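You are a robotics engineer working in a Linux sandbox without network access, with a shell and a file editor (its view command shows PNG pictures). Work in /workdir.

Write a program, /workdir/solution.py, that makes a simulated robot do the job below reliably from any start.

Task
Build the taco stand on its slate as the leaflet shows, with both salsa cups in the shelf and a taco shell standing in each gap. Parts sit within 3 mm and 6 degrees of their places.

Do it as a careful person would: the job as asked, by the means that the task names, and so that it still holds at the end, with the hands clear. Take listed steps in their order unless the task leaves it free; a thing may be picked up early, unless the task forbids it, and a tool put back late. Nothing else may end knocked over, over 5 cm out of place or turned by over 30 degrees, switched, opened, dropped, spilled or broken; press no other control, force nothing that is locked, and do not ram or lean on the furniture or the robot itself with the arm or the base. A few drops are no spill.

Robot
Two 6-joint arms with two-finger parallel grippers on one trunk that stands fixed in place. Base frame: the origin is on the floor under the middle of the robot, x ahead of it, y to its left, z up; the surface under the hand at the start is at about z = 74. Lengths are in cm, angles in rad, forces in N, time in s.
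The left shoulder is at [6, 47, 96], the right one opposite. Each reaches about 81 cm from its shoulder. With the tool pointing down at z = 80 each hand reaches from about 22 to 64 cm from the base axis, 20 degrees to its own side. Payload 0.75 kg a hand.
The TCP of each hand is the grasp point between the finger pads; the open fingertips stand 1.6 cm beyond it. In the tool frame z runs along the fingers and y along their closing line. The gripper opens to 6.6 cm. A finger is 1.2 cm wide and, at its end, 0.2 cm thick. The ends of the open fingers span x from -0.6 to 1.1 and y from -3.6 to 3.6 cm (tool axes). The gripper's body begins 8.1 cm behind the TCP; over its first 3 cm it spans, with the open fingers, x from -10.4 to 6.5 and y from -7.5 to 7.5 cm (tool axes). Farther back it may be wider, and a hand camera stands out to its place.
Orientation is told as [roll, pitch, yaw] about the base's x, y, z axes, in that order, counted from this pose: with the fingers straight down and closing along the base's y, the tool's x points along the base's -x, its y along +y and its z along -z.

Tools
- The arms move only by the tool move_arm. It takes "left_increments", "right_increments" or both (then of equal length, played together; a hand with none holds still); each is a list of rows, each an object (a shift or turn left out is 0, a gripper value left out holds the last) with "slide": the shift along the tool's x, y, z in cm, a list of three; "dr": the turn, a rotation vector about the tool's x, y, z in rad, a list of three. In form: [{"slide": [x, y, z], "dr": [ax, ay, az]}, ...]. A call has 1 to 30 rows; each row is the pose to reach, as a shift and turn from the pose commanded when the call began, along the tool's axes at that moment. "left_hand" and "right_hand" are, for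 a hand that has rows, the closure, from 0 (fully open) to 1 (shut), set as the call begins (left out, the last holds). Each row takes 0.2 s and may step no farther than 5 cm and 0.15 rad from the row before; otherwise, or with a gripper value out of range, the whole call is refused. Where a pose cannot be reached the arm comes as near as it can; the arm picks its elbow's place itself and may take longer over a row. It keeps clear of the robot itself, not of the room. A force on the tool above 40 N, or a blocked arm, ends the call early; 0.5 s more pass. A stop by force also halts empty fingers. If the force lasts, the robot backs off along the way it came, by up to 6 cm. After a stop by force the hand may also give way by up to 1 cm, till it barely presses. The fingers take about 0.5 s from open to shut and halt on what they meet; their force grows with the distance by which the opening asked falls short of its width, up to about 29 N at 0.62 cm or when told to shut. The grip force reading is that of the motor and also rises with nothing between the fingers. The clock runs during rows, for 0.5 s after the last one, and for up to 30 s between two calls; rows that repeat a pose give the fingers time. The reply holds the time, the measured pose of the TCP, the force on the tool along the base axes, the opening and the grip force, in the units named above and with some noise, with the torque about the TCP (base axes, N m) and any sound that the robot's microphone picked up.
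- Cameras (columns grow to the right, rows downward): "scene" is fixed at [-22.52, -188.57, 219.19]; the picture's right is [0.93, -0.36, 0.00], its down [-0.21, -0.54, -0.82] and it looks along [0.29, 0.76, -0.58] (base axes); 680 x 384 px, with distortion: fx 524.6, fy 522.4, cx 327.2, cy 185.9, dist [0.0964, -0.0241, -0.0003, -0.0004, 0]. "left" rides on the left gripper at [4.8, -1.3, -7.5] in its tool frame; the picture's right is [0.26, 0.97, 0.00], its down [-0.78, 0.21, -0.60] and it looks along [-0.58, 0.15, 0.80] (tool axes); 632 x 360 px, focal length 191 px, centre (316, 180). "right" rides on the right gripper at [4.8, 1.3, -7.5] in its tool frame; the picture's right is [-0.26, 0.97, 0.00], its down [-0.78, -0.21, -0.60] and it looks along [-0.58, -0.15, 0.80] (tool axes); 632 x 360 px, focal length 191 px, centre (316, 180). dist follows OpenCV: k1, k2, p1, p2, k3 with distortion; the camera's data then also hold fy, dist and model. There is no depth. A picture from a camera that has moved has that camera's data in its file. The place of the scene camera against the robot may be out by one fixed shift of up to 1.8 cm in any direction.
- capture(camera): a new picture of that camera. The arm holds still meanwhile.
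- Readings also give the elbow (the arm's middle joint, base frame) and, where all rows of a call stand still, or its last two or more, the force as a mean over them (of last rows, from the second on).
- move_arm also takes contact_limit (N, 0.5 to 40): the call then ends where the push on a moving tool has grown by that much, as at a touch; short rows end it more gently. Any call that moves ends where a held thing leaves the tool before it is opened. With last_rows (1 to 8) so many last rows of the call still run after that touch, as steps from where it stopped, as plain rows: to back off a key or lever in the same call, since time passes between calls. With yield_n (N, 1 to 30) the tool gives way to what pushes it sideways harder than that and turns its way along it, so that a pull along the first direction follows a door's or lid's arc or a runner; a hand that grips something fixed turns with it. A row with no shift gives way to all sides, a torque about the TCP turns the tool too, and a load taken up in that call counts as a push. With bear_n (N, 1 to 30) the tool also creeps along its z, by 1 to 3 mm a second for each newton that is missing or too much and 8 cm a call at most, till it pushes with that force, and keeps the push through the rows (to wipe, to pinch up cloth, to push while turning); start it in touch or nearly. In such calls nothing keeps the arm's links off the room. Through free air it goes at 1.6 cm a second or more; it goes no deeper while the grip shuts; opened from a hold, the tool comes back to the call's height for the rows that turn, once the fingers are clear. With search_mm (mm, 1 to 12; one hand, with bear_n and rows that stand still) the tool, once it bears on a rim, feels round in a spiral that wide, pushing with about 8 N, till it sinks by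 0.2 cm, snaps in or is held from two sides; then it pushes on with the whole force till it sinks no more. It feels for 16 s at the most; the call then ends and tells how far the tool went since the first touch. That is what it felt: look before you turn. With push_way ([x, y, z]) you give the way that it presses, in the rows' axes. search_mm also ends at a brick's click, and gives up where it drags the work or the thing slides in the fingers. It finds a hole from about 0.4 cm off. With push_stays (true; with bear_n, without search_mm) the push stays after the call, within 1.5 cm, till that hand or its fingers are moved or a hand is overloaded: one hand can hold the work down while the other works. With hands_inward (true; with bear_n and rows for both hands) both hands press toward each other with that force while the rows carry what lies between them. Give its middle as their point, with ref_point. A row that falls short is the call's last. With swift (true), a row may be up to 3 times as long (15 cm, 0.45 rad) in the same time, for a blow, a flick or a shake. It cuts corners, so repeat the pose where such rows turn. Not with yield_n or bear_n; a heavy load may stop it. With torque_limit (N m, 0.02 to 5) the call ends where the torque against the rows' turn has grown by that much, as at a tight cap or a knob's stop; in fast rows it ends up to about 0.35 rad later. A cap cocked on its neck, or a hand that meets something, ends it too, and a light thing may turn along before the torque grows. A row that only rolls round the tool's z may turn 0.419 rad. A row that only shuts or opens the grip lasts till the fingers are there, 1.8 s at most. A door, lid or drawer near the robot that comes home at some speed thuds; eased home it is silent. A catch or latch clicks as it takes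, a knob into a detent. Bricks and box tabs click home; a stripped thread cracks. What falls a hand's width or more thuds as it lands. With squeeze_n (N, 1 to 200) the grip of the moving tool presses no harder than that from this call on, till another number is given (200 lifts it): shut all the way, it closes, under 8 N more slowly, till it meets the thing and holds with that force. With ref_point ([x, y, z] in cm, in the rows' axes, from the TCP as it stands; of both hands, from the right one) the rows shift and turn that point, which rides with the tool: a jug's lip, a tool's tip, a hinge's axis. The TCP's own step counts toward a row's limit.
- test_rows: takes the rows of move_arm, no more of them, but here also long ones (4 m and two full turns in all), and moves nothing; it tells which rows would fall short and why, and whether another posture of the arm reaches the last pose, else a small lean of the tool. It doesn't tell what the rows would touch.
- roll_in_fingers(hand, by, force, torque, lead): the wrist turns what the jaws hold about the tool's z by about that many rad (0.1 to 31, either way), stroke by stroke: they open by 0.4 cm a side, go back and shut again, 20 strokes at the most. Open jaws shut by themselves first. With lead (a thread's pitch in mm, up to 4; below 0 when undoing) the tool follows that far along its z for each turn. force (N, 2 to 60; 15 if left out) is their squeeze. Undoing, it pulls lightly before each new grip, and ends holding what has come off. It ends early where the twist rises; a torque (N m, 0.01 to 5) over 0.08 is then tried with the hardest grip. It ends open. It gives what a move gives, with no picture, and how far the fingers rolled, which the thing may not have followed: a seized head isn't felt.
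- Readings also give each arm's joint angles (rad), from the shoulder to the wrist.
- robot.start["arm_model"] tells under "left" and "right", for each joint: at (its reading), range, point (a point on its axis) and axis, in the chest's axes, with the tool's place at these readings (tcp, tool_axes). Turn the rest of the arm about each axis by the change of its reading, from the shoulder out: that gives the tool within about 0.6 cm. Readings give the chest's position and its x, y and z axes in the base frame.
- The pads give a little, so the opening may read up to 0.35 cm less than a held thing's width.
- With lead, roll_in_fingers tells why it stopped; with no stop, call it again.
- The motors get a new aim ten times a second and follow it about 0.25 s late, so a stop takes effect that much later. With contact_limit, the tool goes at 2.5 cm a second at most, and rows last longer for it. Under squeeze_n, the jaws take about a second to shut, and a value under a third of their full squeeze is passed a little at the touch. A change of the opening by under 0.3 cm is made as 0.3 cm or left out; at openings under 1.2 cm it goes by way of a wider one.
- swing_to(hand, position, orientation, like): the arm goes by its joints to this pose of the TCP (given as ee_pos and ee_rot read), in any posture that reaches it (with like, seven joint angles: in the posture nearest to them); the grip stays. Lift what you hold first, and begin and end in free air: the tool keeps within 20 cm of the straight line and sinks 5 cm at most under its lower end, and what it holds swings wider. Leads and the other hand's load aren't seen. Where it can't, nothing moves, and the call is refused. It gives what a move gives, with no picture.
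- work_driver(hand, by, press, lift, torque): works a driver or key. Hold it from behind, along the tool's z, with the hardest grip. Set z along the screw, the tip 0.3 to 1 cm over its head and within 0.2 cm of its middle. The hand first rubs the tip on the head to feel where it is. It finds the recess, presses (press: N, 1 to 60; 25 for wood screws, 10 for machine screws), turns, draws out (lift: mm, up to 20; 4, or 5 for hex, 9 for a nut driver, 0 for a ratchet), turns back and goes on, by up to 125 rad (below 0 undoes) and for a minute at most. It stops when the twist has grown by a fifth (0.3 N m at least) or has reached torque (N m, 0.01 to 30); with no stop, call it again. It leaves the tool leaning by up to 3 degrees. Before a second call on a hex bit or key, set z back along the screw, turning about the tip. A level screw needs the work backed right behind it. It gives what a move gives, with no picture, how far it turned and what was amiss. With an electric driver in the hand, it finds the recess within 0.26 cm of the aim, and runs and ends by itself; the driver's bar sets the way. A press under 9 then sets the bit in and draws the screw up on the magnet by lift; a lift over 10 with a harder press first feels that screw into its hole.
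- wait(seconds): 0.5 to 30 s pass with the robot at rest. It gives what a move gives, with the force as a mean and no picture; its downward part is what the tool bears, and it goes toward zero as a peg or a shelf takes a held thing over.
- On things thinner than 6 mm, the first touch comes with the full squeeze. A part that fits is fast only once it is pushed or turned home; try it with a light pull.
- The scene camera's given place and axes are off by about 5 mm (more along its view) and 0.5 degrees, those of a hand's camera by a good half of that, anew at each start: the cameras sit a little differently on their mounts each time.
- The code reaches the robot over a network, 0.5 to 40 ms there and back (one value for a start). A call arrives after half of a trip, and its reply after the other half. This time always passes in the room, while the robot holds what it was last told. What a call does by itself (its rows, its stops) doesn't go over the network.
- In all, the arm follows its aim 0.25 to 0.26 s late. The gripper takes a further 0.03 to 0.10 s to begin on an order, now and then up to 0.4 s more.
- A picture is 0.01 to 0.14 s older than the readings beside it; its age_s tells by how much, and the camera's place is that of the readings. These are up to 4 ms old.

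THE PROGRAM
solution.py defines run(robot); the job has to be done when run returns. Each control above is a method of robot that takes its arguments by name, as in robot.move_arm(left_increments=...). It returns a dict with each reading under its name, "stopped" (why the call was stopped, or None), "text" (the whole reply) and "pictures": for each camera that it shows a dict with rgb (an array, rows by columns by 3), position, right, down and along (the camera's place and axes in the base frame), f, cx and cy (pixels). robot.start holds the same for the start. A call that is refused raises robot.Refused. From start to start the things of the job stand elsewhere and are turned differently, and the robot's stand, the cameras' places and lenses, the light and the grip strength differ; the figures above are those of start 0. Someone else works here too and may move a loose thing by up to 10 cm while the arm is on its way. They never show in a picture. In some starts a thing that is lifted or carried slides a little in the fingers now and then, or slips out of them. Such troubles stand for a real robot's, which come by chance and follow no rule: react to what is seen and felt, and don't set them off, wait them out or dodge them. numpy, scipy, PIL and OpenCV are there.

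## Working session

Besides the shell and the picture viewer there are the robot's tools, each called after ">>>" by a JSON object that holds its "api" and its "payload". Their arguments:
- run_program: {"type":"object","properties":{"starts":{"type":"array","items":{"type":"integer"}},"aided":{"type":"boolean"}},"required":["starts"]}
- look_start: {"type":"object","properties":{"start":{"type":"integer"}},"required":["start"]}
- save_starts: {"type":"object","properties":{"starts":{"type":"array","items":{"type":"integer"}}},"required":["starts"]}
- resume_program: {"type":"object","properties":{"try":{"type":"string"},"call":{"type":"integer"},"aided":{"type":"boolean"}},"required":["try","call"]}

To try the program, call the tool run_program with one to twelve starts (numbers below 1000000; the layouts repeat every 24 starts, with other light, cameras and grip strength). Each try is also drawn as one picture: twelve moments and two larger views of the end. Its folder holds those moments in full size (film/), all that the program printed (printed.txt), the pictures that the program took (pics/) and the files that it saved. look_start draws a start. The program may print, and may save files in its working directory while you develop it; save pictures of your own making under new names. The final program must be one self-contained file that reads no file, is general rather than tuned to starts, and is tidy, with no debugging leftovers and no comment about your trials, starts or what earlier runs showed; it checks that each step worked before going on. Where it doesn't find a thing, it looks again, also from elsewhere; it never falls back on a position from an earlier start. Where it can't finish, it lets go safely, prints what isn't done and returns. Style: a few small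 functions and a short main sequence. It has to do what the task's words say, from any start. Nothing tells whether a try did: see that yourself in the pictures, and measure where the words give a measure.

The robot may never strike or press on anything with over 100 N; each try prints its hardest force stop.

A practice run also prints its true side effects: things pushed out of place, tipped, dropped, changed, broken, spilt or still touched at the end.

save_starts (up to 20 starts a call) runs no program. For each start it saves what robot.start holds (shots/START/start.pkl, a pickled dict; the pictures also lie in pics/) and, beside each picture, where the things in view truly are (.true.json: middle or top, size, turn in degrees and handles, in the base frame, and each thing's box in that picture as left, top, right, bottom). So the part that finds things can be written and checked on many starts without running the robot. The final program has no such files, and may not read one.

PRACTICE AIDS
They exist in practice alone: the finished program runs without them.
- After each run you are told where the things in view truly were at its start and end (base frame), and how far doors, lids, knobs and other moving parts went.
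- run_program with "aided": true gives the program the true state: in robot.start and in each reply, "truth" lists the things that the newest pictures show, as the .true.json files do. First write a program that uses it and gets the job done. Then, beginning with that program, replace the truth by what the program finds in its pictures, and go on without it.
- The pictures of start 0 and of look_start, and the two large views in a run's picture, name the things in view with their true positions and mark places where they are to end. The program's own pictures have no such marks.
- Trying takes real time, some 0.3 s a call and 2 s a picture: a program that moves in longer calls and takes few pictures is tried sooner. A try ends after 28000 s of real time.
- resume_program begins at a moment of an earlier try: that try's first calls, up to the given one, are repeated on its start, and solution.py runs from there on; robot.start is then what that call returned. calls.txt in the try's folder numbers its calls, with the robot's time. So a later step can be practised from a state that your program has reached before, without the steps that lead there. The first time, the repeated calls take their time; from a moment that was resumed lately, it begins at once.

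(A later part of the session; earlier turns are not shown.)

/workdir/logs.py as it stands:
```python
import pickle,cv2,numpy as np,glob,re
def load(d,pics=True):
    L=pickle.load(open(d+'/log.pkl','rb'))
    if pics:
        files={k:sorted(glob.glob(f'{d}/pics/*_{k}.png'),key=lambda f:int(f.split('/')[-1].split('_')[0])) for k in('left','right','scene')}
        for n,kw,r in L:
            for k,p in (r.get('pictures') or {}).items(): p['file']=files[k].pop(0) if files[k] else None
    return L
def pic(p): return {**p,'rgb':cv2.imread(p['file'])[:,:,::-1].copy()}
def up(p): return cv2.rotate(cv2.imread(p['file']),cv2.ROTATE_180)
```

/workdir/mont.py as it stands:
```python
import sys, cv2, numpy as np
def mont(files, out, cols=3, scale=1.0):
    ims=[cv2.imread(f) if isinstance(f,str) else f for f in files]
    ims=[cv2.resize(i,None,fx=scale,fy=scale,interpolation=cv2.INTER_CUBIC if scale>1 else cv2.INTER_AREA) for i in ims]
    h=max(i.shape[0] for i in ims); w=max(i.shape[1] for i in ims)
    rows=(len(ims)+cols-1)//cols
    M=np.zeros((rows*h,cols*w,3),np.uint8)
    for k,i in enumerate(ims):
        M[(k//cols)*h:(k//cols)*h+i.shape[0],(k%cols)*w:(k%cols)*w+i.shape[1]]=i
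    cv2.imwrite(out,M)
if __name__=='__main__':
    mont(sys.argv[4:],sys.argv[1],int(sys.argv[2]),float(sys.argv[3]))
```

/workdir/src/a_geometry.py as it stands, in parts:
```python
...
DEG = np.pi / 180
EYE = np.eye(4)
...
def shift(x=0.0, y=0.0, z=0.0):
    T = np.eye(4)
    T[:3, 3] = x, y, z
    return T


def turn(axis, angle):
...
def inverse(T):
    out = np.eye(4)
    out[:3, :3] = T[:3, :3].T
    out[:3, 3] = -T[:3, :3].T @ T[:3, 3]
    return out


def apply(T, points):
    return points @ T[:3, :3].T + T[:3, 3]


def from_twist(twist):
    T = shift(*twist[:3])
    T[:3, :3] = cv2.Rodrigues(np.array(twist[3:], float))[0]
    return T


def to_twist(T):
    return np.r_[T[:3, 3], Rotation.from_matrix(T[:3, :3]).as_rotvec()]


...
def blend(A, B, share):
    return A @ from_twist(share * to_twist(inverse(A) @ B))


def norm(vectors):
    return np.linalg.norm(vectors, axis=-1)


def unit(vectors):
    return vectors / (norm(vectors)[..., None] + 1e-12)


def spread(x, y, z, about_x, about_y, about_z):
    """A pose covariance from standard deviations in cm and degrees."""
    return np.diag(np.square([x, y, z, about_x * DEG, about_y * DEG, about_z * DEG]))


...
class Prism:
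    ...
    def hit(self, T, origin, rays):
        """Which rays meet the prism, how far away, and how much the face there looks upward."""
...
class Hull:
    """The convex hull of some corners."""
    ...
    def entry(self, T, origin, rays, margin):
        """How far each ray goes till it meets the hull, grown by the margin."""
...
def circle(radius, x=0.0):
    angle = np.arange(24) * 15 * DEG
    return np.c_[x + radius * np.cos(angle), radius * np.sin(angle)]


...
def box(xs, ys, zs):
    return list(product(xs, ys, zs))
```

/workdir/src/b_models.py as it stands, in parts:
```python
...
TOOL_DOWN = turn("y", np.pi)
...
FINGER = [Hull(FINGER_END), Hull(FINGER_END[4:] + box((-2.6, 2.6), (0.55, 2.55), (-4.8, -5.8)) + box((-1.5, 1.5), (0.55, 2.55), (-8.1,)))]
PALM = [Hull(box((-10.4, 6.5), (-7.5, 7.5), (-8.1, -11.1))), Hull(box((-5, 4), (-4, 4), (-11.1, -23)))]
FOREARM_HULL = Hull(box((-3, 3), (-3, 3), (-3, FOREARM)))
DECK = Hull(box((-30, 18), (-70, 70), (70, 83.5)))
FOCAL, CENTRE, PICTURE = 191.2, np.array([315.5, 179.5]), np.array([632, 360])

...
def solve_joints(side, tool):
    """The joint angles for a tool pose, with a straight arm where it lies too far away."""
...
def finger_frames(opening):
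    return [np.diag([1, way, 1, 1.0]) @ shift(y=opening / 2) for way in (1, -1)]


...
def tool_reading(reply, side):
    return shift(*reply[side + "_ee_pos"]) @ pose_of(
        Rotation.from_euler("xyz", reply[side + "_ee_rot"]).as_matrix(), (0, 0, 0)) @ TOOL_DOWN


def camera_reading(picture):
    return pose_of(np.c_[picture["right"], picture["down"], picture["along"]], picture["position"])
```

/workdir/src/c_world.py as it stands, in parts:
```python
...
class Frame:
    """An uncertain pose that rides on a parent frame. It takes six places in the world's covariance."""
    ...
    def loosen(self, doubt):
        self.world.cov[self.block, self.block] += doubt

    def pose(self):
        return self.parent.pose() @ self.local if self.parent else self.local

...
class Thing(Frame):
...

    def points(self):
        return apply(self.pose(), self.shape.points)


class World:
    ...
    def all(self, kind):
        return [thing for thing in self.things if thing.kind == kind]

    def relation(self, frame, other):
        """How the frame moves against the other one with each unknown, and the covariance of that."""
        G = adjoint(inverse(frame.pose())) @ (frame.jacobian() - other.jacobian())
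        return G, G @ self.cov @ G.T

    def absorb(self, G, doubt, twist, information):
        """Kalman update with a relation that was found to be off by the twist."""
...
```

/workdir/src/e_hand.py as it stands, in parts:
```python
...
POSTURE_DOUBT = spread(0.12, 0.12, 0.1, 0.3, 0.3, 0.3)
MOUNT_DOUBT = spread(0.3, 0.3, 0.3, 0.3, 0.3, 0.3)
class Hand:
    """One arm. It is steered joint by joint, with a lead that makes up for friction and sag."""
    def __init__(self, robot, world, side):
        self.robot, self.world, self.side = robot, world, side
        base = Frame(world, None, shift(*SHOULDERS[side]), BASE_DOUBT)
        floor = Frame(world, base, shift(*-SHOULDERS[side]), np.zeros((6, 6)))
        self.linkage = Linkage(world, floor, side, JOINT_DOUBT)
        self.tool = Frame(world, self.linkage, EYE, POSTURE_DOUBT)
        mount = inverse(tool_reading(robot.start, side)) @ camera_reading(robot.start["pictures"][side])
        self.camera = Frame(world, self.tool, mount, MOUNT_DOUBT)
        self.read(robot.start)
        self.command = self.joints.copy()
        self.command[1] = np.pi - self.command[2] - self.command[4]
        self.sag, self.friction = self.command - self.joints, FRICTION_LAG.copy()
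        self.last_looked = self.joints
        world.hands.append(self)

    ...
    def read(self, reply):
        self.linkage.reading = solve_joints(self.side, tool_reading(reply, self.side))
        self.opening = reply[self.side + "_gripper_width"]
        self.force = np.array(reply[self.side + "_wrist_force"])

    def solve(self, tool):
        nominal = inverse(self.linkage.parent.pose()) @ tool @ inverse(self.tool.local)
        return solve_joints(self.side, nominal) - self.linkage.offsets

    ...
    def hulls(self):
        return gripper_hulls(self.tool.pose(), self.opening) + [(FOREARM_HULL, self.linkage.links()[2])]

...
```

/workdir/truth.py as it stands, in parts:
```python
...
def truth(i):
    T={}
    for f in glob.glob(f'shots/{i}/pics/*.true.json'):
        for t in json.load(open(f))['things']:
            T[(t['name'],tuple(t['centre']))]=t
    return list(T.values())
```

```bash
cd /workdir && python - <<'E'
import re
p='src/b_models.py'; s=open(p).read()
s=s.replace('''PALM = [Hull(box((-10.4, 6.5), (-7.5, 7.5), (-8.1, -11.1))), Hull(box((-5, 4), (-4, 4), (-11.1, -23)))]
''','''PALM = [Hull(box((-2.4, 2.4), (-7.5, 7.5), (-8.1, -12.5))), Hull(box((-10.5, -2), (-2.4, 2.4), (-8.1, -15))),
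        Hull(box((2, 6.5), (-2.6, 2.6), (-7.6, -11))), Hull(box((-3, 3), (-3.5, 3.5), (-12.5, -23)))]
''')
s=s.replace('''FOCAL, CENTRE''','''MOUNTS = {side: turn("z", way * 14.82 * DEG) @ shift(5, 0, -7.4) @ turn("y", -36.65 * DEG) @ turn("z", 90 * DEG)
          for side, way in (("left", -1), ("right", 1))}
FOCAL, CENTRE''')
open(p,'w').write(s)
p='src/e_hand.py'; s=open(p).read()
s=s.replace('''        mount = inverse(tool_reading(robot.start, side)) @ camera_reading(robot.start["pictures"][side])
        self.camera = Frame(world, self.tool, mount, MOUNT_DOUBT)
''','''        self.camera = Frame(world, self.tool, MOUNTS[side], MOUNT_DOUBT)
''')
s=s.replace('''        self.last_looked = self.joints
''','')
s=s.replace('''        self.linkage.reading = solve_joints(self.side, tool_reading(reply, self.side))
        self.opening = reply[self.side + "_gripper_width"]
        self.force = np.array(reply[self.side + "_wrist_force"])
''','''        self.assume(solve_joints(self.side, tool_reading(reply, self.side)), reply[self.side + "_gripper_width"])
        self.force = np.array(reply[self.side + "_wrist_force"])

    def assume(self, joints, opening):
        """Takes on new readings. What was learnt about the last posture fades with the way moved."""
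        self.tool.fade(np.exp(-norm(joints - self.joints) / 0.5), POSTURE_DOUBT)
        self.linkage.reading, self.opening = joints, opening
''')
open(p,'w').write(s)
p='src/c_world.py'; s=open(p).read()
s=s.replace('''    def pose(self):
        return self.parent.pose() @ self.local if''','''    def fade(self, keep, doubt):
        self.local = blend(EYE, self.local, keep)
        self.world.cov[self.block] *= keep
        self.world.cov[:, self.block] *= keep
        self.loosen((1 - keep ** 2) * doubt)

    def pose(self):
        return self.parent.pose() @ self.local if''')
open(p,'w').write(s)
E
cat > src/d_vision.py <<'E'


# ---------------------------------------------------------------- matching models to a picture

Edges = namedtuple("Edges", "points pixels normals contrast")
Match = namedtuple("Match", "twist information quality count")
TO_PAINT = np.array([[0, 1, 0], [1, -1, 0], [0, -1, 1.0]])
CHROMA_WEIGHT = np.array([1, 2.5, 2.5])
MODEL_DOUBT = spread(0.015, 0.015, 0.015, 0.08, 0.08, 0.08)
GROUP_DOUBT = spread(0.15, 0.15, 0.15, 1, 1, 1)
GOOD_MATCH = 0.33


def project(camera, points):
    local = apply(inverse(camera), points)
    return CENTRE + FOCAL * local[..., :2] / local[..., 2:].clip(0.5)


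def rays_through(camera, pixels):
    return unit(np.c_[(pixels - CENTRE) / FOCAL, np.ones(len(pixels))] @ camera[:3, :3].T)


def in_picture(pixels, border=3):
    return np.all((pixels > border) & (pixels < PICTURE - 1 - border), -1)


def cast(bodies, origin, rays):
    """The distance to the first of the bodies along each ray, and the paint seen there."""
    nearest, paint = np.full(len(rays), np.inf), np.zeros((len(rays), 3))
    for shape, T in bodies:
        towards = apply(T, shape.middle) - origin
        near = np.flatnonzero(towards @ towards - (rays @ towards) ** 2 < shape.radius ** 2)
        for solid in shape.solids if len(near) else []:
            index, distance, upward = solid.hit(T, origin, rays[near])
            closer = distance < nearest[near[index]]
            index = near[index[closer]]
            top, side = solid.paint[:2]
            nearest[index], paint[index] = distance[closer], solid.paint[1:]
            paint[index, 0] += (top - side) * upward[closer].clip(0)
    return nearest, paint


def robot_distance(hulls, origin, rays):
    return np.min([hull.entry(T, origin, rays, margin) for hull, T, margin in hulls], 0)


def outline_points(shape, T, origin, most):
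    """Evenly spread points on those edges of a body that may show, with the edges' directions."""
    ends, faces = apply(T, shape.edges[:, :2]), shape.edges[:, 2:] @ T[:3, :3].T
    facing = np.sum((origin - ends[:, :1]) * faces, 2) > 0
    ends = ends[facing.any(1) & ((np.sum(faces[:, 0] * faces[:, 1], 1) < 0.9) | ~facing.all(1))]
    sizes = np.r_[0, np.cumsum(FOCAL * norm(unit(ends[:, 1] - origin) - unit(ends[:, 0] - origin)))]
    place = np.interp(np.arange(1, sizes[-1], max(2.5, sizes[-1] / most)), sizes, np.arange(len(sizes)))
    ends = ends[place.astype(int)]
    return ends[:, 0] + (place % 1)[:, None] * (ends[:, 1] - ends[:, 0]), unit(ends[:, 1] - ends[:, 0])


def visible_edges(camera, targets, bodies, hulls):
    """Where the camera should see edges of the targets, and the change of paint across them."""
    origin = camera[:3, 3]
    points, ways = map(np.concatenate, zip(*(outline_points(*body, origin, 900 / len(targets) ** 0.5) for body in targets)))
    pixels = project(camera, points)
    keep = in_picture(pixels) & ((points - origin) @ camera[:3, 2] > 1)
    points, ways, pixels = points[keep], ways[keep], pixels[keep]
    rays = unit(points - origin)
    keep = np.minimum(cast(bodies, origin, rays)[0], robot_distance(hulls, origin, rays)) > norm(points - origin) - 0.05
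    points, ways, pixels = points[keep], ways[keep], pixels[keep]
    normals = unit(project(camera, points + 0.01 * ways) - pixels)[:, ::-1] * [1, -1]
    sides = [cast(bodies, origin, rays_through(camera, pixels + way * 0.8 * normals))[1] for way in (1, -1)]
    contrast = (sides[0] - sides[1]) * CHROMA_WEIGHT
    return Edges(*(values[norm(contrast) > 0.15] for values in (points, pixels, normals, contrast)))


def edge_jacobian(camera, frame, edges):
    """How far each edge moves along its normal, in pixels, with a twist of the frame."""
    local = apply(inverse(camera), edges.points)
    slope = np.c_[edges.normals, -np.sum(edges.normals * local[:, :2], 1) / local[:, 2]] * FOCAL / local[:, 2:]
    slope = slope @ camera[:3, :3].T @ frame[:3, :3]
    return np.c_[slope, np.cross(apply(inverse(frame), edges.points), slope)]


def edge_response(rgb, edges, reach):
    """Across each edge in half pixels: the strength of the expected change of paint, and a score from 0 to 1."""
    line = edges.pixels[:, None] + edges.normals[:, None] * np.arange(-reach - 1, reach + 1.1, 0.5)[:, None]
    beside = edges.normals[:, None, ::-1] * [1, -1]
    colour = sum(cv2.remap(rgb, (line + k * beside).astype(np.float32), None, cv2.INTER_LINEAR,
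                           borderMode=cv2.BORDER_REPLICATE) for k in (-1, 0, 1)) / 3
    change = (colour[:, 4:] - colour[:, :-4]) / (cv2.blur(colour, (13, 1))[:, 2:-2] + 6) @ TO_PAINT.T * CHROMA_WEIGHT
    strength = np.sum(change * unit(edges.contrast)[:, None], 2).clip(0)
    agreement = strength ** 2 / (np.sum(change ** 2, 2) + 1e-4)
    return strength, strength / (strength + 0.25 * norm(edges.contrast)[:, None]) * agreement ** 2


def coarse_step(rgb, edges, J, twist, doubt, leeway, blur):
    """Searches widely for the twist that brings most edges onto matching ones in the picture."""
    reach = int(min(4 * blur + 2, 45))
    score = cv2.GaussianBlur(edge_response(rgb, edges, reach)[1], (0, 1), blur / 2 + 0.6)
    random, mean, strictness = np.random.default_rng(0), np.zeros(6), np.linalg.inv(doubt)
    for _ in range(6):
        steps = mean + random.standard_normal((700, 6)) @ np.linalg.cholesky(leeway).T
        columns = np.clip(np.rint(2 * (steps @ J.T + reach)).astype(int), 0, 4 * reach)
        unlikely = np.sum((twist + steps) @ strictness * (twist + steps), 1)
        best = steps[np.argsort(0.002 * unlikely - score[np.arange(len(J)), columns].mean(1))[:50]]
        mean, leeway = best.mean(0), 1.3 * np.cov(best.T) + 0.02 * leeway
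    return mean


def fine_step(rgb, edges, J, twist, doubt):
    """Least squares onto the nearest matching edges."""
    strength, score = edge_response(rgb, edges, 4)
    before, here, after = strength[:, :-2], strength[:, 1:-1], strength[:, 2:]
    places = np.arange(-3.5, 3.6, 0.5) + 0.25 * ((before - after) / (before - 2 * here + after - 1e-9)).clip(-1, 1)
    peaks = score[:, 1:-1] * ((here >= before) & (here > after))
    step, strictness, rows = np.zeros(6), np.linalg.inv(doubt), np.arange(len(J))
    for width in (2.0, 1.5, 1.0, 1.0, 1.0):
        weights = peaks * np.exp(-0.5 * ((places - (J @ step)[:, None]) / width) ** 2)
        weight, place = weights.max(1), places[rows, weights.argmax(1)]
        information = J.T @ (J * weight[:, None])
        step = np.linalg.solve(information + strictness, J.T @ (weight * place) - strictness @ twist)
    return step, information, weight.mean()


def match_edges(rgb, camera, frame, doubt, edges_after):
    """Finds the twist of a frame that fits the picture; edges_after(motion) gives the edges that ride with it."""
    twist, leeway, found = np.zeros(6), doubt, None
    for _ in range(7):
        moved = frame @ from_twist(twist)
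        edges = edges_after(moved @ inverse(frame))
        if len(edges.points) < 15:
            return None
        edges = Edges(*(values[::len(edges.points) // 300 + 1] for values in edges))
        J = edge_jacobian(camera, moved, edges)
        blur = np.sqrt(np.mean(np.sum(J @ leeway * J, 1)))
        if blur > 1.3 and not found:
            step = coarse_step(rgb, edges, J, twist, doubt, leeway, blur)
            leeway = np.linalg.inv(np.linalg.inv(leeway) + J.T @ J / len(J) * 40 / blur ** 2)
            twist = to_twist(from_twist(twist) @ from_twist(step))
            continue
        step, information, quality = fine_step(rgb, edges, J, twist, doubt)
        twist = to_twist(from_twist(twist) @ from_twist(step))
        found = Match(twist, information, quality, len(J))
        if np.std(J @ step) < 0.4:
            break
    return found


class View:
    """A picture of a hand camera, with the readings of both arms at its time."""

    def __init__(self, hand, picture):
        self.hand, self.world, self.rgb = hand, hand.world, picture["rgb"].astype(np.float32)
        hand.assume(solve_joints(hand.side, camera_reading(picture) @ inverse(MOUNTS[hand.side])), hand.opening)
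        self.readings = [(h, h.joints, h.opening) for h in self.world.hands]
        self.matches = {}
        self.recall()

    def recall(self):
        for hand, joints, opening in self.readings:
            hand.assume(joints, opening)
        self.settle()

    def settle(self):
        self.camera = self.hand.camera.pose()
        self.hulls = [(hull, T, 0.12) for hull, T in self.hand.hulls()[:4]] + [
            (hull, T, 0.4) for hand in self.world.hands if hand is not self.hand for hull, T in hand.hulls()]

    def match(self, frame, targets, others, doubt):
        def edges_after(motion):
            moved = [(shape, motion @ T) for shape, T in targets]
            return visible_edges(self.camera, moved, moved + others, self.hulls)
        return match_edges(self.rgb, self.camera, frame, doubt, edges_after)

    def refine(self, things, model_doubt):
        """Matches things that move with the first of them, and takes a good match into the world."""
        G, doubt = self.world.relation(things[0], self.hand.camera)
        others = [thing.body() for thing in self.world.things if thing not in things]
        found = self.match(things[0].pose(), [thing.body() for thing in things], others, doubt + model_doubt)
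        if found and found.quality > GOOD_MATCH:
            self.world.absorb(G, doubt + model_doubt, found.twist, found.information)
            self.settle()
        return found

    def study(self, things=None):
        """Goes through the things in view, the surest and largest first."""
        def rank(thing):
            doubt = self.world.relation(thing, self.hand.camera)[1]
            seen = in_picture(project(self.camera, thing.points()[::20])).mean()
            return -seen * thing.shape.radius / np.sqrt(np.trace(doubt[:3, :3]) + 25 * np.trace(doubt[3:, 3:]))
        for thing in sorted(things or self.world.things, key=rank):
            riders = [other for other in self.world.things if other.parent is thing]
            if riders and np.trace(self.world.relation(thing, self.hand.camera)[1]) > 0.2:
                self.refine([thing] + riders, GROUP_DOUBT)
            self.matches[thing] = self.refine([thing], MODEL_DOUBT)
        return self

    def find_fingers(self):
        """Finds how the camera sits on its mount, from the outline of the fingers."""
        tool = self.hand.tool.pose()

        def edges_after(motion):
            parts = []
            for frame in finger_frames(self.hand.opening):
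                corners = apply(motion @ tool @ frame, FINGER[0].corners)
                pixels = project(self.camera, corners)
                ring = ConvexHull(pixels).vertices
                for a, b in zip(ring, np.roll(ring, -1)):
                    tip, root = sorted((a, b))
                    if tip < 4 and norm(pixels[a] - pixels[b]) > 8:
                        points = corners[tip] + np.linspace(0.1, 0.7, 20 if root >= 4 else 6)[:, None] * (corners[root] - corners[tip])
                        outward = unit(pixels[b] - pixels[a])[::-1] * [1, -1]
                        parts.append((points, project(self.camera, points), np.tile(outward, (len(points), 1)),
                                      np.tile([1.0, 0, 0], (len(points), 1))))
            return Edges(*map(np.concatenate, zip(*parts)))
        G, doubt = self.world.relation(self.hand.tool, self.hand.camera)
        found = match_edges(self.rgb, self.camera, tool, doubt + MODEL_DOUBT, edges_after)
        if found and found.quality > 0.5:
            self.world.absorb(G, doubt + MODEL_DOUBT, found.twist, found.information)
            self.settle()
        return found
E
python - <<'E'
p='/workdir/src/c_world.py'; s=open(p).read()
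s=s.replace('''    def points(self):
        return apply(self.pose(), self.shape.points)
''','''    def body(self):
        return self.shape, self.pose()

    def points(self):
        return apply(self.pose(), self.shape.points)
''')
open(p,'w').write(s)
E
cat src/a_geometry.py src/b_models.py src/c_world.py src/d_vision.py src/e_hand.py > lib.py
cat > sv.py <<'E'
# recorded surveys -> world with views
from lib import *
from logs import *
from mont import mont
import json, truth as tr
np.set_printoptions(precision=2,suppress=True,linewidth=200)
KIND={'slate base':'slate','slotted rail':'rail','green divider':'divider','red cup shelf':'shelf','salsa cup':'cup','taco shell':'shell'}
def true_things(truth):
    return [(KIND[t['name']],shift(t['centre'][0],t['centre'][1],t['foot_top_z'][0])@turn('z',(t['yaw']+(90 if KIND[t['name']] in('shelf','shell') else 0))*DEG)) for t in truth if t['name'] in KIND]
HOME = {side: shift(34, y, 102) @ turn("y", -0.3) @ TOOL_DOWN for side, y in (("left", 36), ("right", -36))}
RUNS=sorted(glob.glob('runs/007_*')+glob.glob('runs/008_*'))
def survey(d):
    n=int(d.split('start')[1]); class_=type('R',(),{})(); class_.start=pickle.load(open(f'shots/{n%24}/start.pkl','rb'))
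    w=World(); H={s:Hand(class_,w,s) for s in('left','right')}; views=[]
    for f in sorted(glob.glob(d+'/pics/*t.png'))[2:12]:
        side='left' if 'left' in f else 'right'; p=json.load(open(f[:-3]+'json')); p['rgb']=cv2.imread(f)[:,:,::-1]
        for h in H.values(): h.assume(h.solve(HOME[h.side]),6.6)
        views.append(View(H[side],p))
    return w,H,views,true_things(tr.truth(n%24))
def draw(v,things=None,scale=1.5):
    im=cv2.resize(v.rgb[:,:,::-1].astype(np.uint8),None,fx=scale,fy=scale,interpolation=cv2.INTER_CUBIC)
    B=[t.body() for t in v.world.things]
    for t in things or v.world.things:
        e=visible_edges(v.camera,[t.body()],B,v.hulls); m=v.matches.get(t)
        for u in e.pixels: cv2.circle(im,tuple(int(x) for x in np.round(((u+.5)*scale-.5)*8)),5,(255,0,255) if m and m.quality>GOOD_MATCH else (0,255,255),-1,cv2.LINE_AA,3)
    return cv2.rotate(im,cv2.ROTATE_180)
E
cat > t1.py <<'E'
from sv import *
import time,sys
rng=np.random.default_rng(1)
for d in RUNS[int(sys.argv[1]):int(sys.argv[2])]:
    w,H,views,TT=survey(d); t0=time.time()
    for v in (views[0],views[4]):
        v.recall(); f=v.find_fingers(); print(d[-2:],'fingers %.2f'%f.quality,to_twist(inverse(MOUNTS[v.hand.side])@v.hand.camera.local)[:3])
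    T=[T for k,T in TT if k=='slate'][0]
    slate=Thing(w,'slate',None,T@shift(*rng.normal(0,1,2))@turn('z',rng.normal(0,.05)),spread(1.5,1.5,.02,.05,.05,5))
    for i in (5,3,4,1,2,0,6,7,8,9):
        v=views[i]; v.recall(); v.study(); m=v.matches[slate]; print(m and '%d:%.2f/%d'%(i,m.quality,m.count),end=' ')
    print('err',to_twist(inverse(T)@slate.pose()),time.time()-t0)
    things=[]
    for k,T in TT:
        if k!='slate': things.append((Thing(w,k,None,T@shift(*rng.normal(0,.4,2))@turn('z',rng.normal(0,.05)),spread(.6,.6,.03,.3,.3,5)),T))
    for i in (5,3,4,1,2,0,6,7,8,9):
        v=views[i]; v.recall(); v.study(); print(i,' '.join('%s%.2f'%(t.kind[:3],m.quality) for t,m in v.matches.items() if m))
    for t,T in things: e=to_twist(inverse(T)@t.pose()); print(t.kind,t.pose()[:3,3]-T[:3,3],e[3:]/DEG)
    print(time.time()-t0,[h.linkage.offsets/DEG for h in H.values()])
    ims=[]
    for i in(0,4,5,9): views[i].recall(); views[i].study(); ims.append(draw(views[i]))
    mont(ims,'tmp/m.png',2)
E
python t1.py 14 15
```

```text
42 fingers 0.70 [ 0.11 -0.09  0.47]
42 fingers 0.64 [-0.17  0.18  0.1 ]
5:0.64/209 3:0.58/178 4:0.62/179 1:0.44/202 2:0.55/123 0:0.48/53 6:0.56/82 7:0.55/27 8:0.51/172 None err [-0.04  0.52 -0.    0.   -0.   -0.  ] 0.16097593307495117
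5 sla0.64 she0.66 div0.33 div0.25 div0.26 div0.26 she0.28 div0.38 she0.28 she0.29
3 sla0.57 div0.25 div0.38 div0.32 div0.34 div0.33 she0.38
4 sla0.62 she0.33 rai0.17 rai0.25 she0.45 she0.28 she0.34 cup0.37 cup0.28
1 sla0.43 div0.26 div0.19 div0.41 div0.42 div0.32
2 sla0.55 div0.38 div0.34 div0.22 div0.26 div0.29
0 sla0.48 she0.46 div0.30 div0.28 div0.40 div0.16 rai0.14 rai0.25 div0.32
6 sla0.56 she0.47
7 sla0.56 she0.30
8 sla0.53 she0.38 she0.24 she0.25 she0.28
9 she0.29 she0.40 cup0.44 rai0.25 rai0.22 she0.39 cup0.33
rail [0.29 0.57 0.  ] [0.   0.   1.28]
rail [0.2  0.25 0.  ] [0.   0.   1.04]
divider [ 0.27  0.28 -0.02] [0.34 0.04 0.48]
divider [ 0.23  0.24 -0.  ] [0.07 0.03 1.03]
divider [0.29 0.18 0.01] [0.05 0.01 0.64]
divider [-0.3  -0.15  0.  ] [0.   0.   0.02]
divider [0.29 0.02 0.02] [-0.27  0.02 -0.28]
shelf [ 0.13  0.08 -0.01] [-0.    0.06  0.13]
cup [ 0.23 -0.24  0.01] [ 0.02 -0.02  5.36]
cup [-0.53 -0.8   0.  ] [ 0.    0.   -1.08]
shell [ 0.33 -0.18  0.  ] [-0.08  0.02 -0.84]
shell [ 0.2  -0.22  0.  ] [-0.   -0.    0.14]
shell [ 0.32 -0.24 -0.01] [-0.05  0.01  0.86]
shell [ 0.58 -0.22 -0.01] [ 0.24 -0.1  -0.37]
0.8809769153594971 [array([ 0.05,  0.09, -0.17,  0.75,  0.23, -1.11]), array([ 0.06, -0.23, -0.49, -0.11, -1.13,  0.58])]
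```

```bash
cd /workdir && ls && wc -l src/*.py *.py && cat src/a_geometry.py src/b_models.py
```

```text
__pycache__
armlib.py
ba14.pkl
build.sh
cams14.pkl
col.py
deck.py
devlog.py
errm.py
exp1.py
fake.py
fing.py
fing2.py
fit1.py
fit2.py
kin.py
lag.py
lib.py
logs.py
mont.py
pics
runs
shots
show.py
solution.py
src
start0
sv.py
t1.py
tmp
tour.py
tour14.pkl
truth.py
vis0.py
   192 src/a_geometry.py
   146 src/b_models.py
   101 src/c_world.py
   219 src/d_vision.py
   100 src/e_hand.py
    30 armlib.py
    21 col.py
    16 deck.py
    37 devlog.py
    34 errm.py
    34 exp1.py
    21 fake.py
    26 fing.py
    54 fing2.py
    47 fit1.py
   102 fit2.py
    28 kin.py
    38 lag.py
   758 lib.py
    10 logs.py
    12 mont.py
     9 show.py
   596 solution.py
    26 sv.py
    22 t1.py
    25 tour.py
     7 truth.py
   137 vis0.py
  2848 total
"""Builds the taco stand: rails, dividers, shelf, salsa cups and taco shells.

The hand cameras are matched against models of the parts. One Kalman filter holds the places
of the parts and the errors of both arms, so every picture refines both. Each part is picked,
passed to the other hand where the reach asks for it, lined up under both cameras, set in,
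and checked. Lengths are in cm, angles in rad, poses are 4 x 4 matrices.
"""
from collections import namedtuple
from itertools import product

import cv2
import numpy as np
from scipy.spatial import ConvexHull
from scipy.spatial.transform import Rotation

DEG = np.pi / 180
EYE = np.eye(4)


class Trouble(Exception):
    """A step did not work out."""


# ---------------------------------------------------------------- poses

def shift(x=0.0, y=0.0, z=0.0):
    T = np.eye(4)
    T[:3, 3] = x, y, z
    return T


def turn(axis, angle):
    i, j = {"x": (1, 2), "y": (2, 0), "z": (0, 1)}[axis]
    T = np.eye(4)
    T[i, i] = T[j, j] = np.cos(angle)
    T[j, i] = np.sin(angle)
    T[i, j] = -T[j, i]
    return T


def pose_of(axes, point):
    T = shift(*point)
    T[:3, :3] = Rotation.from_matrix(axes).as_matrix()
    return T


def inverse(T):
    out = np.eye(4)
    out[:3, :3] = T[:3, :3].T
    out[:3, 3] = -T[:3, :3].T @ T[:3, 3]
    return out


def apply(T, points):
    return points @ T[:3, :3].T + T[:3, 3]


def from_twist(twist):
    T = shift(*twist[:3])
    T[:3, :3] = cv2.Rodrigues(np.array(twist[3:], float))[0]
    return T


def to_twist(T):
    return np.r_[T[:3, 3], Rotation.from_matrix(T[:3, :3]).as_rotvec()]


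def adjoint(T):
    """Takes a twist in the frame T to the frame in which T is given."""
    A = np.zeros((6, 6))
    A[:3, :3] = A[3:, 3:] = T[:3, :3]
    A[:3, 3:] = np.cross(T[:3, 3], T[:3, :3].T).T
    return A


def blend(A, B, share):
    return A @ from_twist(share * to_twist(inverse(A) @ B))


def norm(vectors):
    return np.linalg.norm(vectors, axis=-1)


def unit(vectors):
    return vectors / (norm(vectors)[..., None] + 1e-12)


def spread(x, y, z, about_x, about_y, about_z):
    """A pose covariance from standard deviations in cm and degrees."""
    return np.diag(np.square([x, y, z, about_x * DEG, about_y * DEG, about_z * DEG]))


# ---------------------------------------------------------------- solids

class Prism:
    """An outline with holes, drawn out along z. Its paint is the brightness of top and side faces,
    then red and blue against green, all as logarithms of the ratio to the table."""

    def __init__(self, loops, low, high, paint, frame=EYE):
        self.loops = [np.array(loop, float) for loop in loops]
        self.paint, self.frame = np.array(paint), frame
        self.low = np.r_[self.loops[0].min(0) - 1e-3, low]
        self.high = np.r_[self.loops[0].max(0) + 1e-3, high]
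        self.corners = np.concatenate(self.loops)
        self.sides = np.concatenate([np.roll(loop, -1, 0) - loop for loop in self.loops])
        self.normals = unit(np.c_[self.sides[:, 1], -self.sides[:, 0], np.zeros(len(self.sides))])

    def edges(self):
        """Rows of: both ends of an edge and the normals of its two faces."""
        count = len(self.corners)
        before = np.concatenate([np.roll(n, 1, 0) for n in np.split(self.normals, np.cumsum(list(map(len, self.loops)))[:-1])])
        a0, b0, a1, b1 = (apply(self.frame, np.c_[xy, np.full(count, z)])
                          for z in (self.low[2], self.high[2]) for xy in (self.corners, self.corners + self.sides))
        side, before, up = (n @ self.frame[:3, :3].T for n in (self.normals, before, np.tile([0, 0, 1.0], (count, 1))))
        return np.concatenate([np.stack(e, 1) for e in ((a0, b0, side, -up), (a1, b1, side, up), (a0, a1, side, before))])

    def points(self, step):
        """Points on the edges and the flat faces."""
        lines = [np.linspace(a, b, int(norm(b - a) / step) + 2)[:-1] for a, b in self.edges()[:, :2]]
        grid = np.array(list(product(*(np.arange(a + step, b, 1.5 * step) for a, b in zip(self.low[:2], self.high[:2])))))
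        inside = [p for p in grid if sum(cv2.pointPolygonTest(loop.astype(np.float32), tuple(p), False) > 0
                                         for loop in self.loops) == 1]
        faces = [apply(self.frame, np.array([[*p, z] for p in inside]).reshape(-1, 3)) for z in (self.low[2], self.high[2])]
        return np.concatenate(lines + faces)

    def hit(self, T, origin, rays):
        """Which rays meet the prism, how far away, and how much the face there looks upward."""
        T = T @ self.frame
        start, rays = apply(inverse(T), origin), rays @ T[:3, :3] + 1e-10
        t0, t1 = (self.low - start) / rays, (self.high - start) / rays
        enter, leave = np.minimum(t0, t1).max(1).clip(0), np.maximum(t0, t1).min(1)
        index = np.flatnonzero(enter < leave)
        if not len(index):
            return index, enter[index], enter[index]
        rays, enter, offset = rays[index], enter[index], self.corners - start[:2]
        across = rays[:, :1] * self.sides[:, 1] - rays[:, 1:2] * self.sides[:, 0] + 1e-14
        t = (offset[:, 0] * self.sides[:, 1] - offset[:, 1] * self.sides[:, 0]) / across
        along = (offset[:, 0] * rays[:, 1:2] - offset[:, 1] * rays[:, :1]) / across
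        crossed = (along >= 0) & (along < 1) & (t > enter[:, None])
        on_cap = crossed.sum(1) % 2 == 1
        t = np.where(crossed, t, np.inf)
        distance = np.where(on_cap, enter, t.min(1))
        upward = np.where(on_cap, -np.sign(rays[:, 2]) * T[2, 2], (self.normals @ T[2, :3])[t.argmin(1)])
        met = distance <= leave[index]
        return index[met], distance[met], upward[met]


class Hull:
    """The convex hull of some corners."""

    def __init__(self, corners):
        self.corners = np.array(corners, float)
        hull = ConvexHull(self.corners)
        self.planes = np.unique(hull.equations.round(6), axis=0)
        self.lines = self.corners[np.concatenate([hull.simplices[:, pair] for pair in ([0, 1], [1, 2], [0, 2])])]

    def distance(self, points):
        return (points @ self.planes[:, :3].T + self.planes[:, 3]).max(1)

    def entry(self, T, origin, rays, margin):
        """How far each ray goes till it meets the hull, grown by the margin."""
        height = self.planes[:, :3] @ apply(inverse(T), origin) + self.planes[:, 3] - margin
        slope = rays @ T[:3, :3] @ self.planes[:, :3].T + 1e-10
        t = -height / slope
        enter, leave = np.where(slope < 0, t, 0).max(1), np.where(slope > 0, t, np.inf).min(1)
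        return np.where(enter < leave, enter, np.inf)


def rectangle(half_x, half_y, x=0.0, y=0.0):
    return np.array([[-1, -1], [1, -1], [1, 1], [-1, 1]]) * [half_x, half_y] + [x, y]


def circle(radius, x=0.0):
    angle = np.arange(24) * 15 * DEG
    return np.c_[x + radius * np.cos(angle), radius * np.sin(angle)]


def arch(half_width, foot, top, power=2.0):
    angle = np.linspace(0, np.pi, 25)
    x, z = np.sign(np.cos(angle)) * abs(np.cos(angle)) ** (2 / power), abs(np.sin(angle)) ** (2 / power)
    return list(zip(half_width * x, foot + (top - foot) * z))


def notch(x, half_width, mouth, depth, chamfer):
    """A chamfered slot in an outline: cut upward and run through to the right, or downward and to the left."""
    way = np.sign(depth)
    half = [(half_width + chamfer, mouth), (half_width, mouth + way * chamfer), (half_width, mouth + depth)]
    return [(x - way * w, z) for w, z in half] + [(x + way * w, z) for w, z in half[::-1]]


def box(xs, ys, zs):
    return list(product(xs, ys, zs))


# ---------------------------------------------------------------- the parts
# Each has its origin in the middle of its foot and x along its length.

TABLE_Z = 74.0
SLATE_TOP, GROOVE_DEPTH, GROOVE_Y = 1.6, 0.8, 2.2
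RAIL_TOP, TAB_X, TAB_TOP = 3.4, 10.8, 4.2
SLOTS = -12.75 + 4.5 * np.arange(5)
SLOT_DEPTH = 1.3
HOLE_X = 5.35
SHELL_FOOT, SHELL_HEIGHT, SHELL_LEAN = 0.93, 6.15, 0.13
UPRIGHT = turn("x", 90 * DEG)
WOOD = (-0.7, -1.2, 0.17, -0.25)


def slate_solids():
    grooves = [rectangle(14.1, 0.45, y=y)[::-1] for y in (-GROOVE_Y, GROOVE_Y)]
    return [Prism([rectangle(16, 8.5)] + grooves, 0, SLATE_TOP, (-0.39, -1.4, -0.06, 0.15)),
            Prism([rectangle(15, 4)], 0.1, SLATE_TOP - GROOVE_DEPTH, (-1.5, -1.5, -0.06, 0.15))]


def rail_solids():
    tab = [(TAB_X + 1.2, RAIL_TOP), (TAB_X + 1.2, TAB_TOP - 0.2), (TAB_X + 1.0, TAB_TOP),
           (TAB_X - 1.0, TAB_TOP), (TAB_X - 1.2, TAB_TOP - 0.2), (TAB_X - 1.2, RAIL_TOP)]
    slots = [p for x in SLOTS[::-1] for p in notch(x, 0.36, RAIL_TOP, -SLOT_DEPTH, 0.2)]
    outline = [(-14, 0.2), (-13.8, 0), (13.8, 0), (14, 0.2), (14, RAIL_TOP)] + tab + slots + [(-14, RAIL_TOP)]
    return [Prism([outline], -0.4, 0.4, (-0.17, -0.85, 0.22, -0.3), UPRIGHT)]


def divider_solids():
    notches = [p for x in (-GROOVE_Y, GROOVE_Y) for p in notch(x, 0.46, 0, SLOT_DEPTH, 0.22)]
    outline = [(-5.6, 0)] + notches + [(5.6, 0)] + arch(5.6, 1.2, 6.8)
    return [Prism([outline], -0.3, 0.3, (-0.5, -1.0, -0.55, -0.32), UPRIGHT)]


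def shelf_solids():
    holes = [loop[::-1] for s in (-1, 1) for loop in (rectangle(0.45, 1.27, s * GROOVE_Y), circle(2.1, s * HOLE_X))]
    return [Prism([rectangle(8, 2.8)] + holes, 0, 0.8, (-0.92, -1.5, 0.88, 0.03))]


def cup_solids():
    return [Prism([circle(2.09), circle(1.9)[::-1]], 4.8, 5, (0.15, -0.1, -0.04, 0.08)),
            Prism([circle(1.95), circle(1.88)[::-1]], 0, 4.8, (-0.2, -0.25, -0.04, 0.08)),
            Prism([circle(1.87), circle(1.85)[::-1]], 0, 4.8, (-0.6, -0.6, -0.04, 0.08)),
            Prism([circle(1.85)], 0, 0.2, (-0.7, -0.7, -0.04, 0.08))]


def shell_solids():
    paint = (-0.3, -0.68, 0.2, -0.55)
    wall = [(-6.38, 0), (6.38, 0)] + arch(6.38, 1.3, SHELL_HEIGHT / np.cos(SHELL_LEAN), 1.76)
    stand = shift(y=-SHELL_FOOT) @ turn("x", 90 * DEG + SHELL_LEAN)
    return [Prism([wall], -0.18, 0, paint, turn("z", angle) @ stand) for angle in (0, np.pi)] + [
        Prism([rectangle(6.38, SHELL_FOOT - 0.1)], 0, 0.18, (-0.68, -0.68, 0.2, -0.55))]


def rack_solids(half_x, half_y, bar_x):
    return [Prism([rectangle(half_x, half_y)], 0, 0.6, WOOD)] + [
        Prism([rectangle(0.5, half_y, x)], 0.6, 1.7, WOOD) for x in (-bar_x, bar_x)]


def rest_solids():
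    return [Prism([rectangle(0.58, 3.6, x)], 0, 1.2, (-0.4, -1.0, 0.17, -0.25)) for x in (-1, 1)]


class Shape:
    def __init__(self, solids):
        self.solids = solids
        self.edges = np.concatenate([solid.edges() for solid in solids])
        points = np.concatenate([solid.points(0.5) for solid in solids])
        self.points = points[np.unique((points / 0.35).round(), axis=0, return_index=True)[1]]
        self.corners = np.array(box(*zip(points.min(0), points.max(0))))
        self.middle = self.corners.mean(0)
        self.radius = norm(self.corners[0] - self.middle)


SHAPES = {kind: Shape(solids) for kind, solids in {
    "slate": slate_solids(), "rail": rail_solids(), "divider": divider_solids(), "shelf": shelf_solids(),
    "cup": cup_solids(), "shell": shell_solids(), "rail rack": rack_solids(9, 3.7, 7.5),
    "divider rack": rack_solids(5, 9.2, 4.1), "shelf rest": rest_solids()}.items()}

STOCK = {"rail rack": ("rail", [shift(0, y, 0.6) for y in (-2.1, 2.1)]),
         "divider rack": ("divider", [shift(0, 3.8 * k, 0.6) for k in range(-2, 3)]),
         "shelf rest": ("shelf", [shift(z=1.2)])}


# ---------------------------------------------------------------- the robot

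SHOULDERS = {"left": np.array([6, 47, 96.0]), "right": np.array([6, -47, 96.0])}
ELBOW, FOREARM, WRIST_TO_TCP = (5.955, 0, 30), 30.0, 19.97
UPPER_ARM, UPPER_BEND = np.hypot(ELBOW[0], ELBOW[2]), np.arctan2(ELBOW[0], ELBOW[2])
JOINT_LOW = np.array([-2.9, -1.7, UPPER_BEND + 0.24, -2.9, 0.22, -2.9])
JOINT_HIGH = np.array([2.9, 1.17, 2.9, 2.9, 2.1, 2.9])
JOINT_AXES = (2, 1, 1, 2, 1, 2)
TOOL_DOWN = turn("y", np.pi)
FULL_OPENING = 6.6
FINGER_TIP = np.array([0.33, 0, 1.73])
FINGER_END = box((-0.15, 0.82), (0, 0.24), (1.73,)) + [
    (-2.05, 0.53, -3.6), (1.7, 0.53, -3.6), (-1.7, 2.52, -3.6), (1.9, 2.52, -3.6)]
FINGER = [Hull(FINGER_END), Hull(FINGER_END[4:] + box((-2.6, 2.6), (0.55, 2.55), (-4.8, -5.8)) + box((-1.5, 1.5), (0.55, 2.55), (-8.1,)))]
PALM = [Hull(box((-2.4, 2.4), (-7.5, 7.5), (-8.1, -12.5))), Hull(box((-10.5, -2), (-2.4, 2.4), (-8.1, -15))),
        Hull(box((2, 6.5), (-2.6, 2.6), (-7.6, -11))), Hull(box((-3, 3), (-3.5, 3.5), (-12.5, -23)))]
FOREARM_HULL = Hull(box((-3, 3), (-3, 3), (-3, FOREARM)))
DECK = Hull(box((-30, 18), (-70, 70), (70, 83.5)))
MOUNTS = {side: turn("z", way * 14.82 * DEG) @ shift(5, 0, -7.4) @ turn("y", -36.65 * DEG) @ turn("z", 90 * DEG)
          for side, way in (("left", -1), ("right", 1))}
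FOCAL, CENTRE, PICTURE = 191.2, np.array([315.5, 179.5]), np.array([632, 360])


def link_frames(side, joints):
    """The frame of each link; the last one is the tool's."""
    steps = [shift(*SHOULDERS[side]), EYE, shift(*ELBOW), shift(z=FOREARM), EYE, shift(z=WRIST_TO_TCP)]
    frames = [EYE]
    for step, axis, angle in zip(steps, JOINT_AXES, joints):
        frames.append(frames[-1] @ step @ turn("xyz"[axis], angle))
    return frames[1:]


def solve_joints(side, tool):
    """The joint angles for a tool pose, with a straight arm where it lies too far away."""
    wrist = tool[:3, 3] - WRIST_TO_TCP * tool[:3, 2] - SHOULDERS[side]
    bend = np.arccos(np.clip((wrist @ wrist - UPPER_ARM ** 2 - FOREARM ** 2) / (2 * UPPER_ARM * FOREARM), -1, 1))
    waist = np.arctan2(wrist[1], wrist[0])
    lift = (np.arctan2(np.hypot(*wrist[:2]), wrist[2]) - UPPER_BEND
            - np.arctan2(FOREARM * np.sin(bend), UPPER_ARM + FOREARM * np.cos(bend)))
    M = (turn("z", waist) @ turn("y", lift + bend + UPPER_BEND)).T @ tool
    return np.array([waist, lift, bend + UPPER_BEND, np.arctan2(M[1, 2], M[0, 2]),
                     np.arccos(np.clip(M[2, 2], -1, 1)), np.arctan2(M[2, 1], -M[2, 0])])


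def finger_frames(opening):
    return [np.diag([1, way, 1, 1.0]) @ shift(y=opening / 2) for way in (1, -1)]


def gripper_hulls(tool, opening):
    return ([(hull, tool @ frame) for frame in finger_frames(opening) for hull in FINGER]
            + [(hull, tool) for hull in PALM])


def tool_reading(reply, side):
    return shift(*reply[side + "_ee_pos"]) @ pose_of(
        Rotation.from_euler("xyz", reply[side + "_ee_rot"]).as_matrix(), (0, 0, 0)) @ TOOL_DOWN


def camera_reading(picture):
    return pose_of(np.c_[picture["right"], picture["down"], picture["along"]], picture["position"])
```

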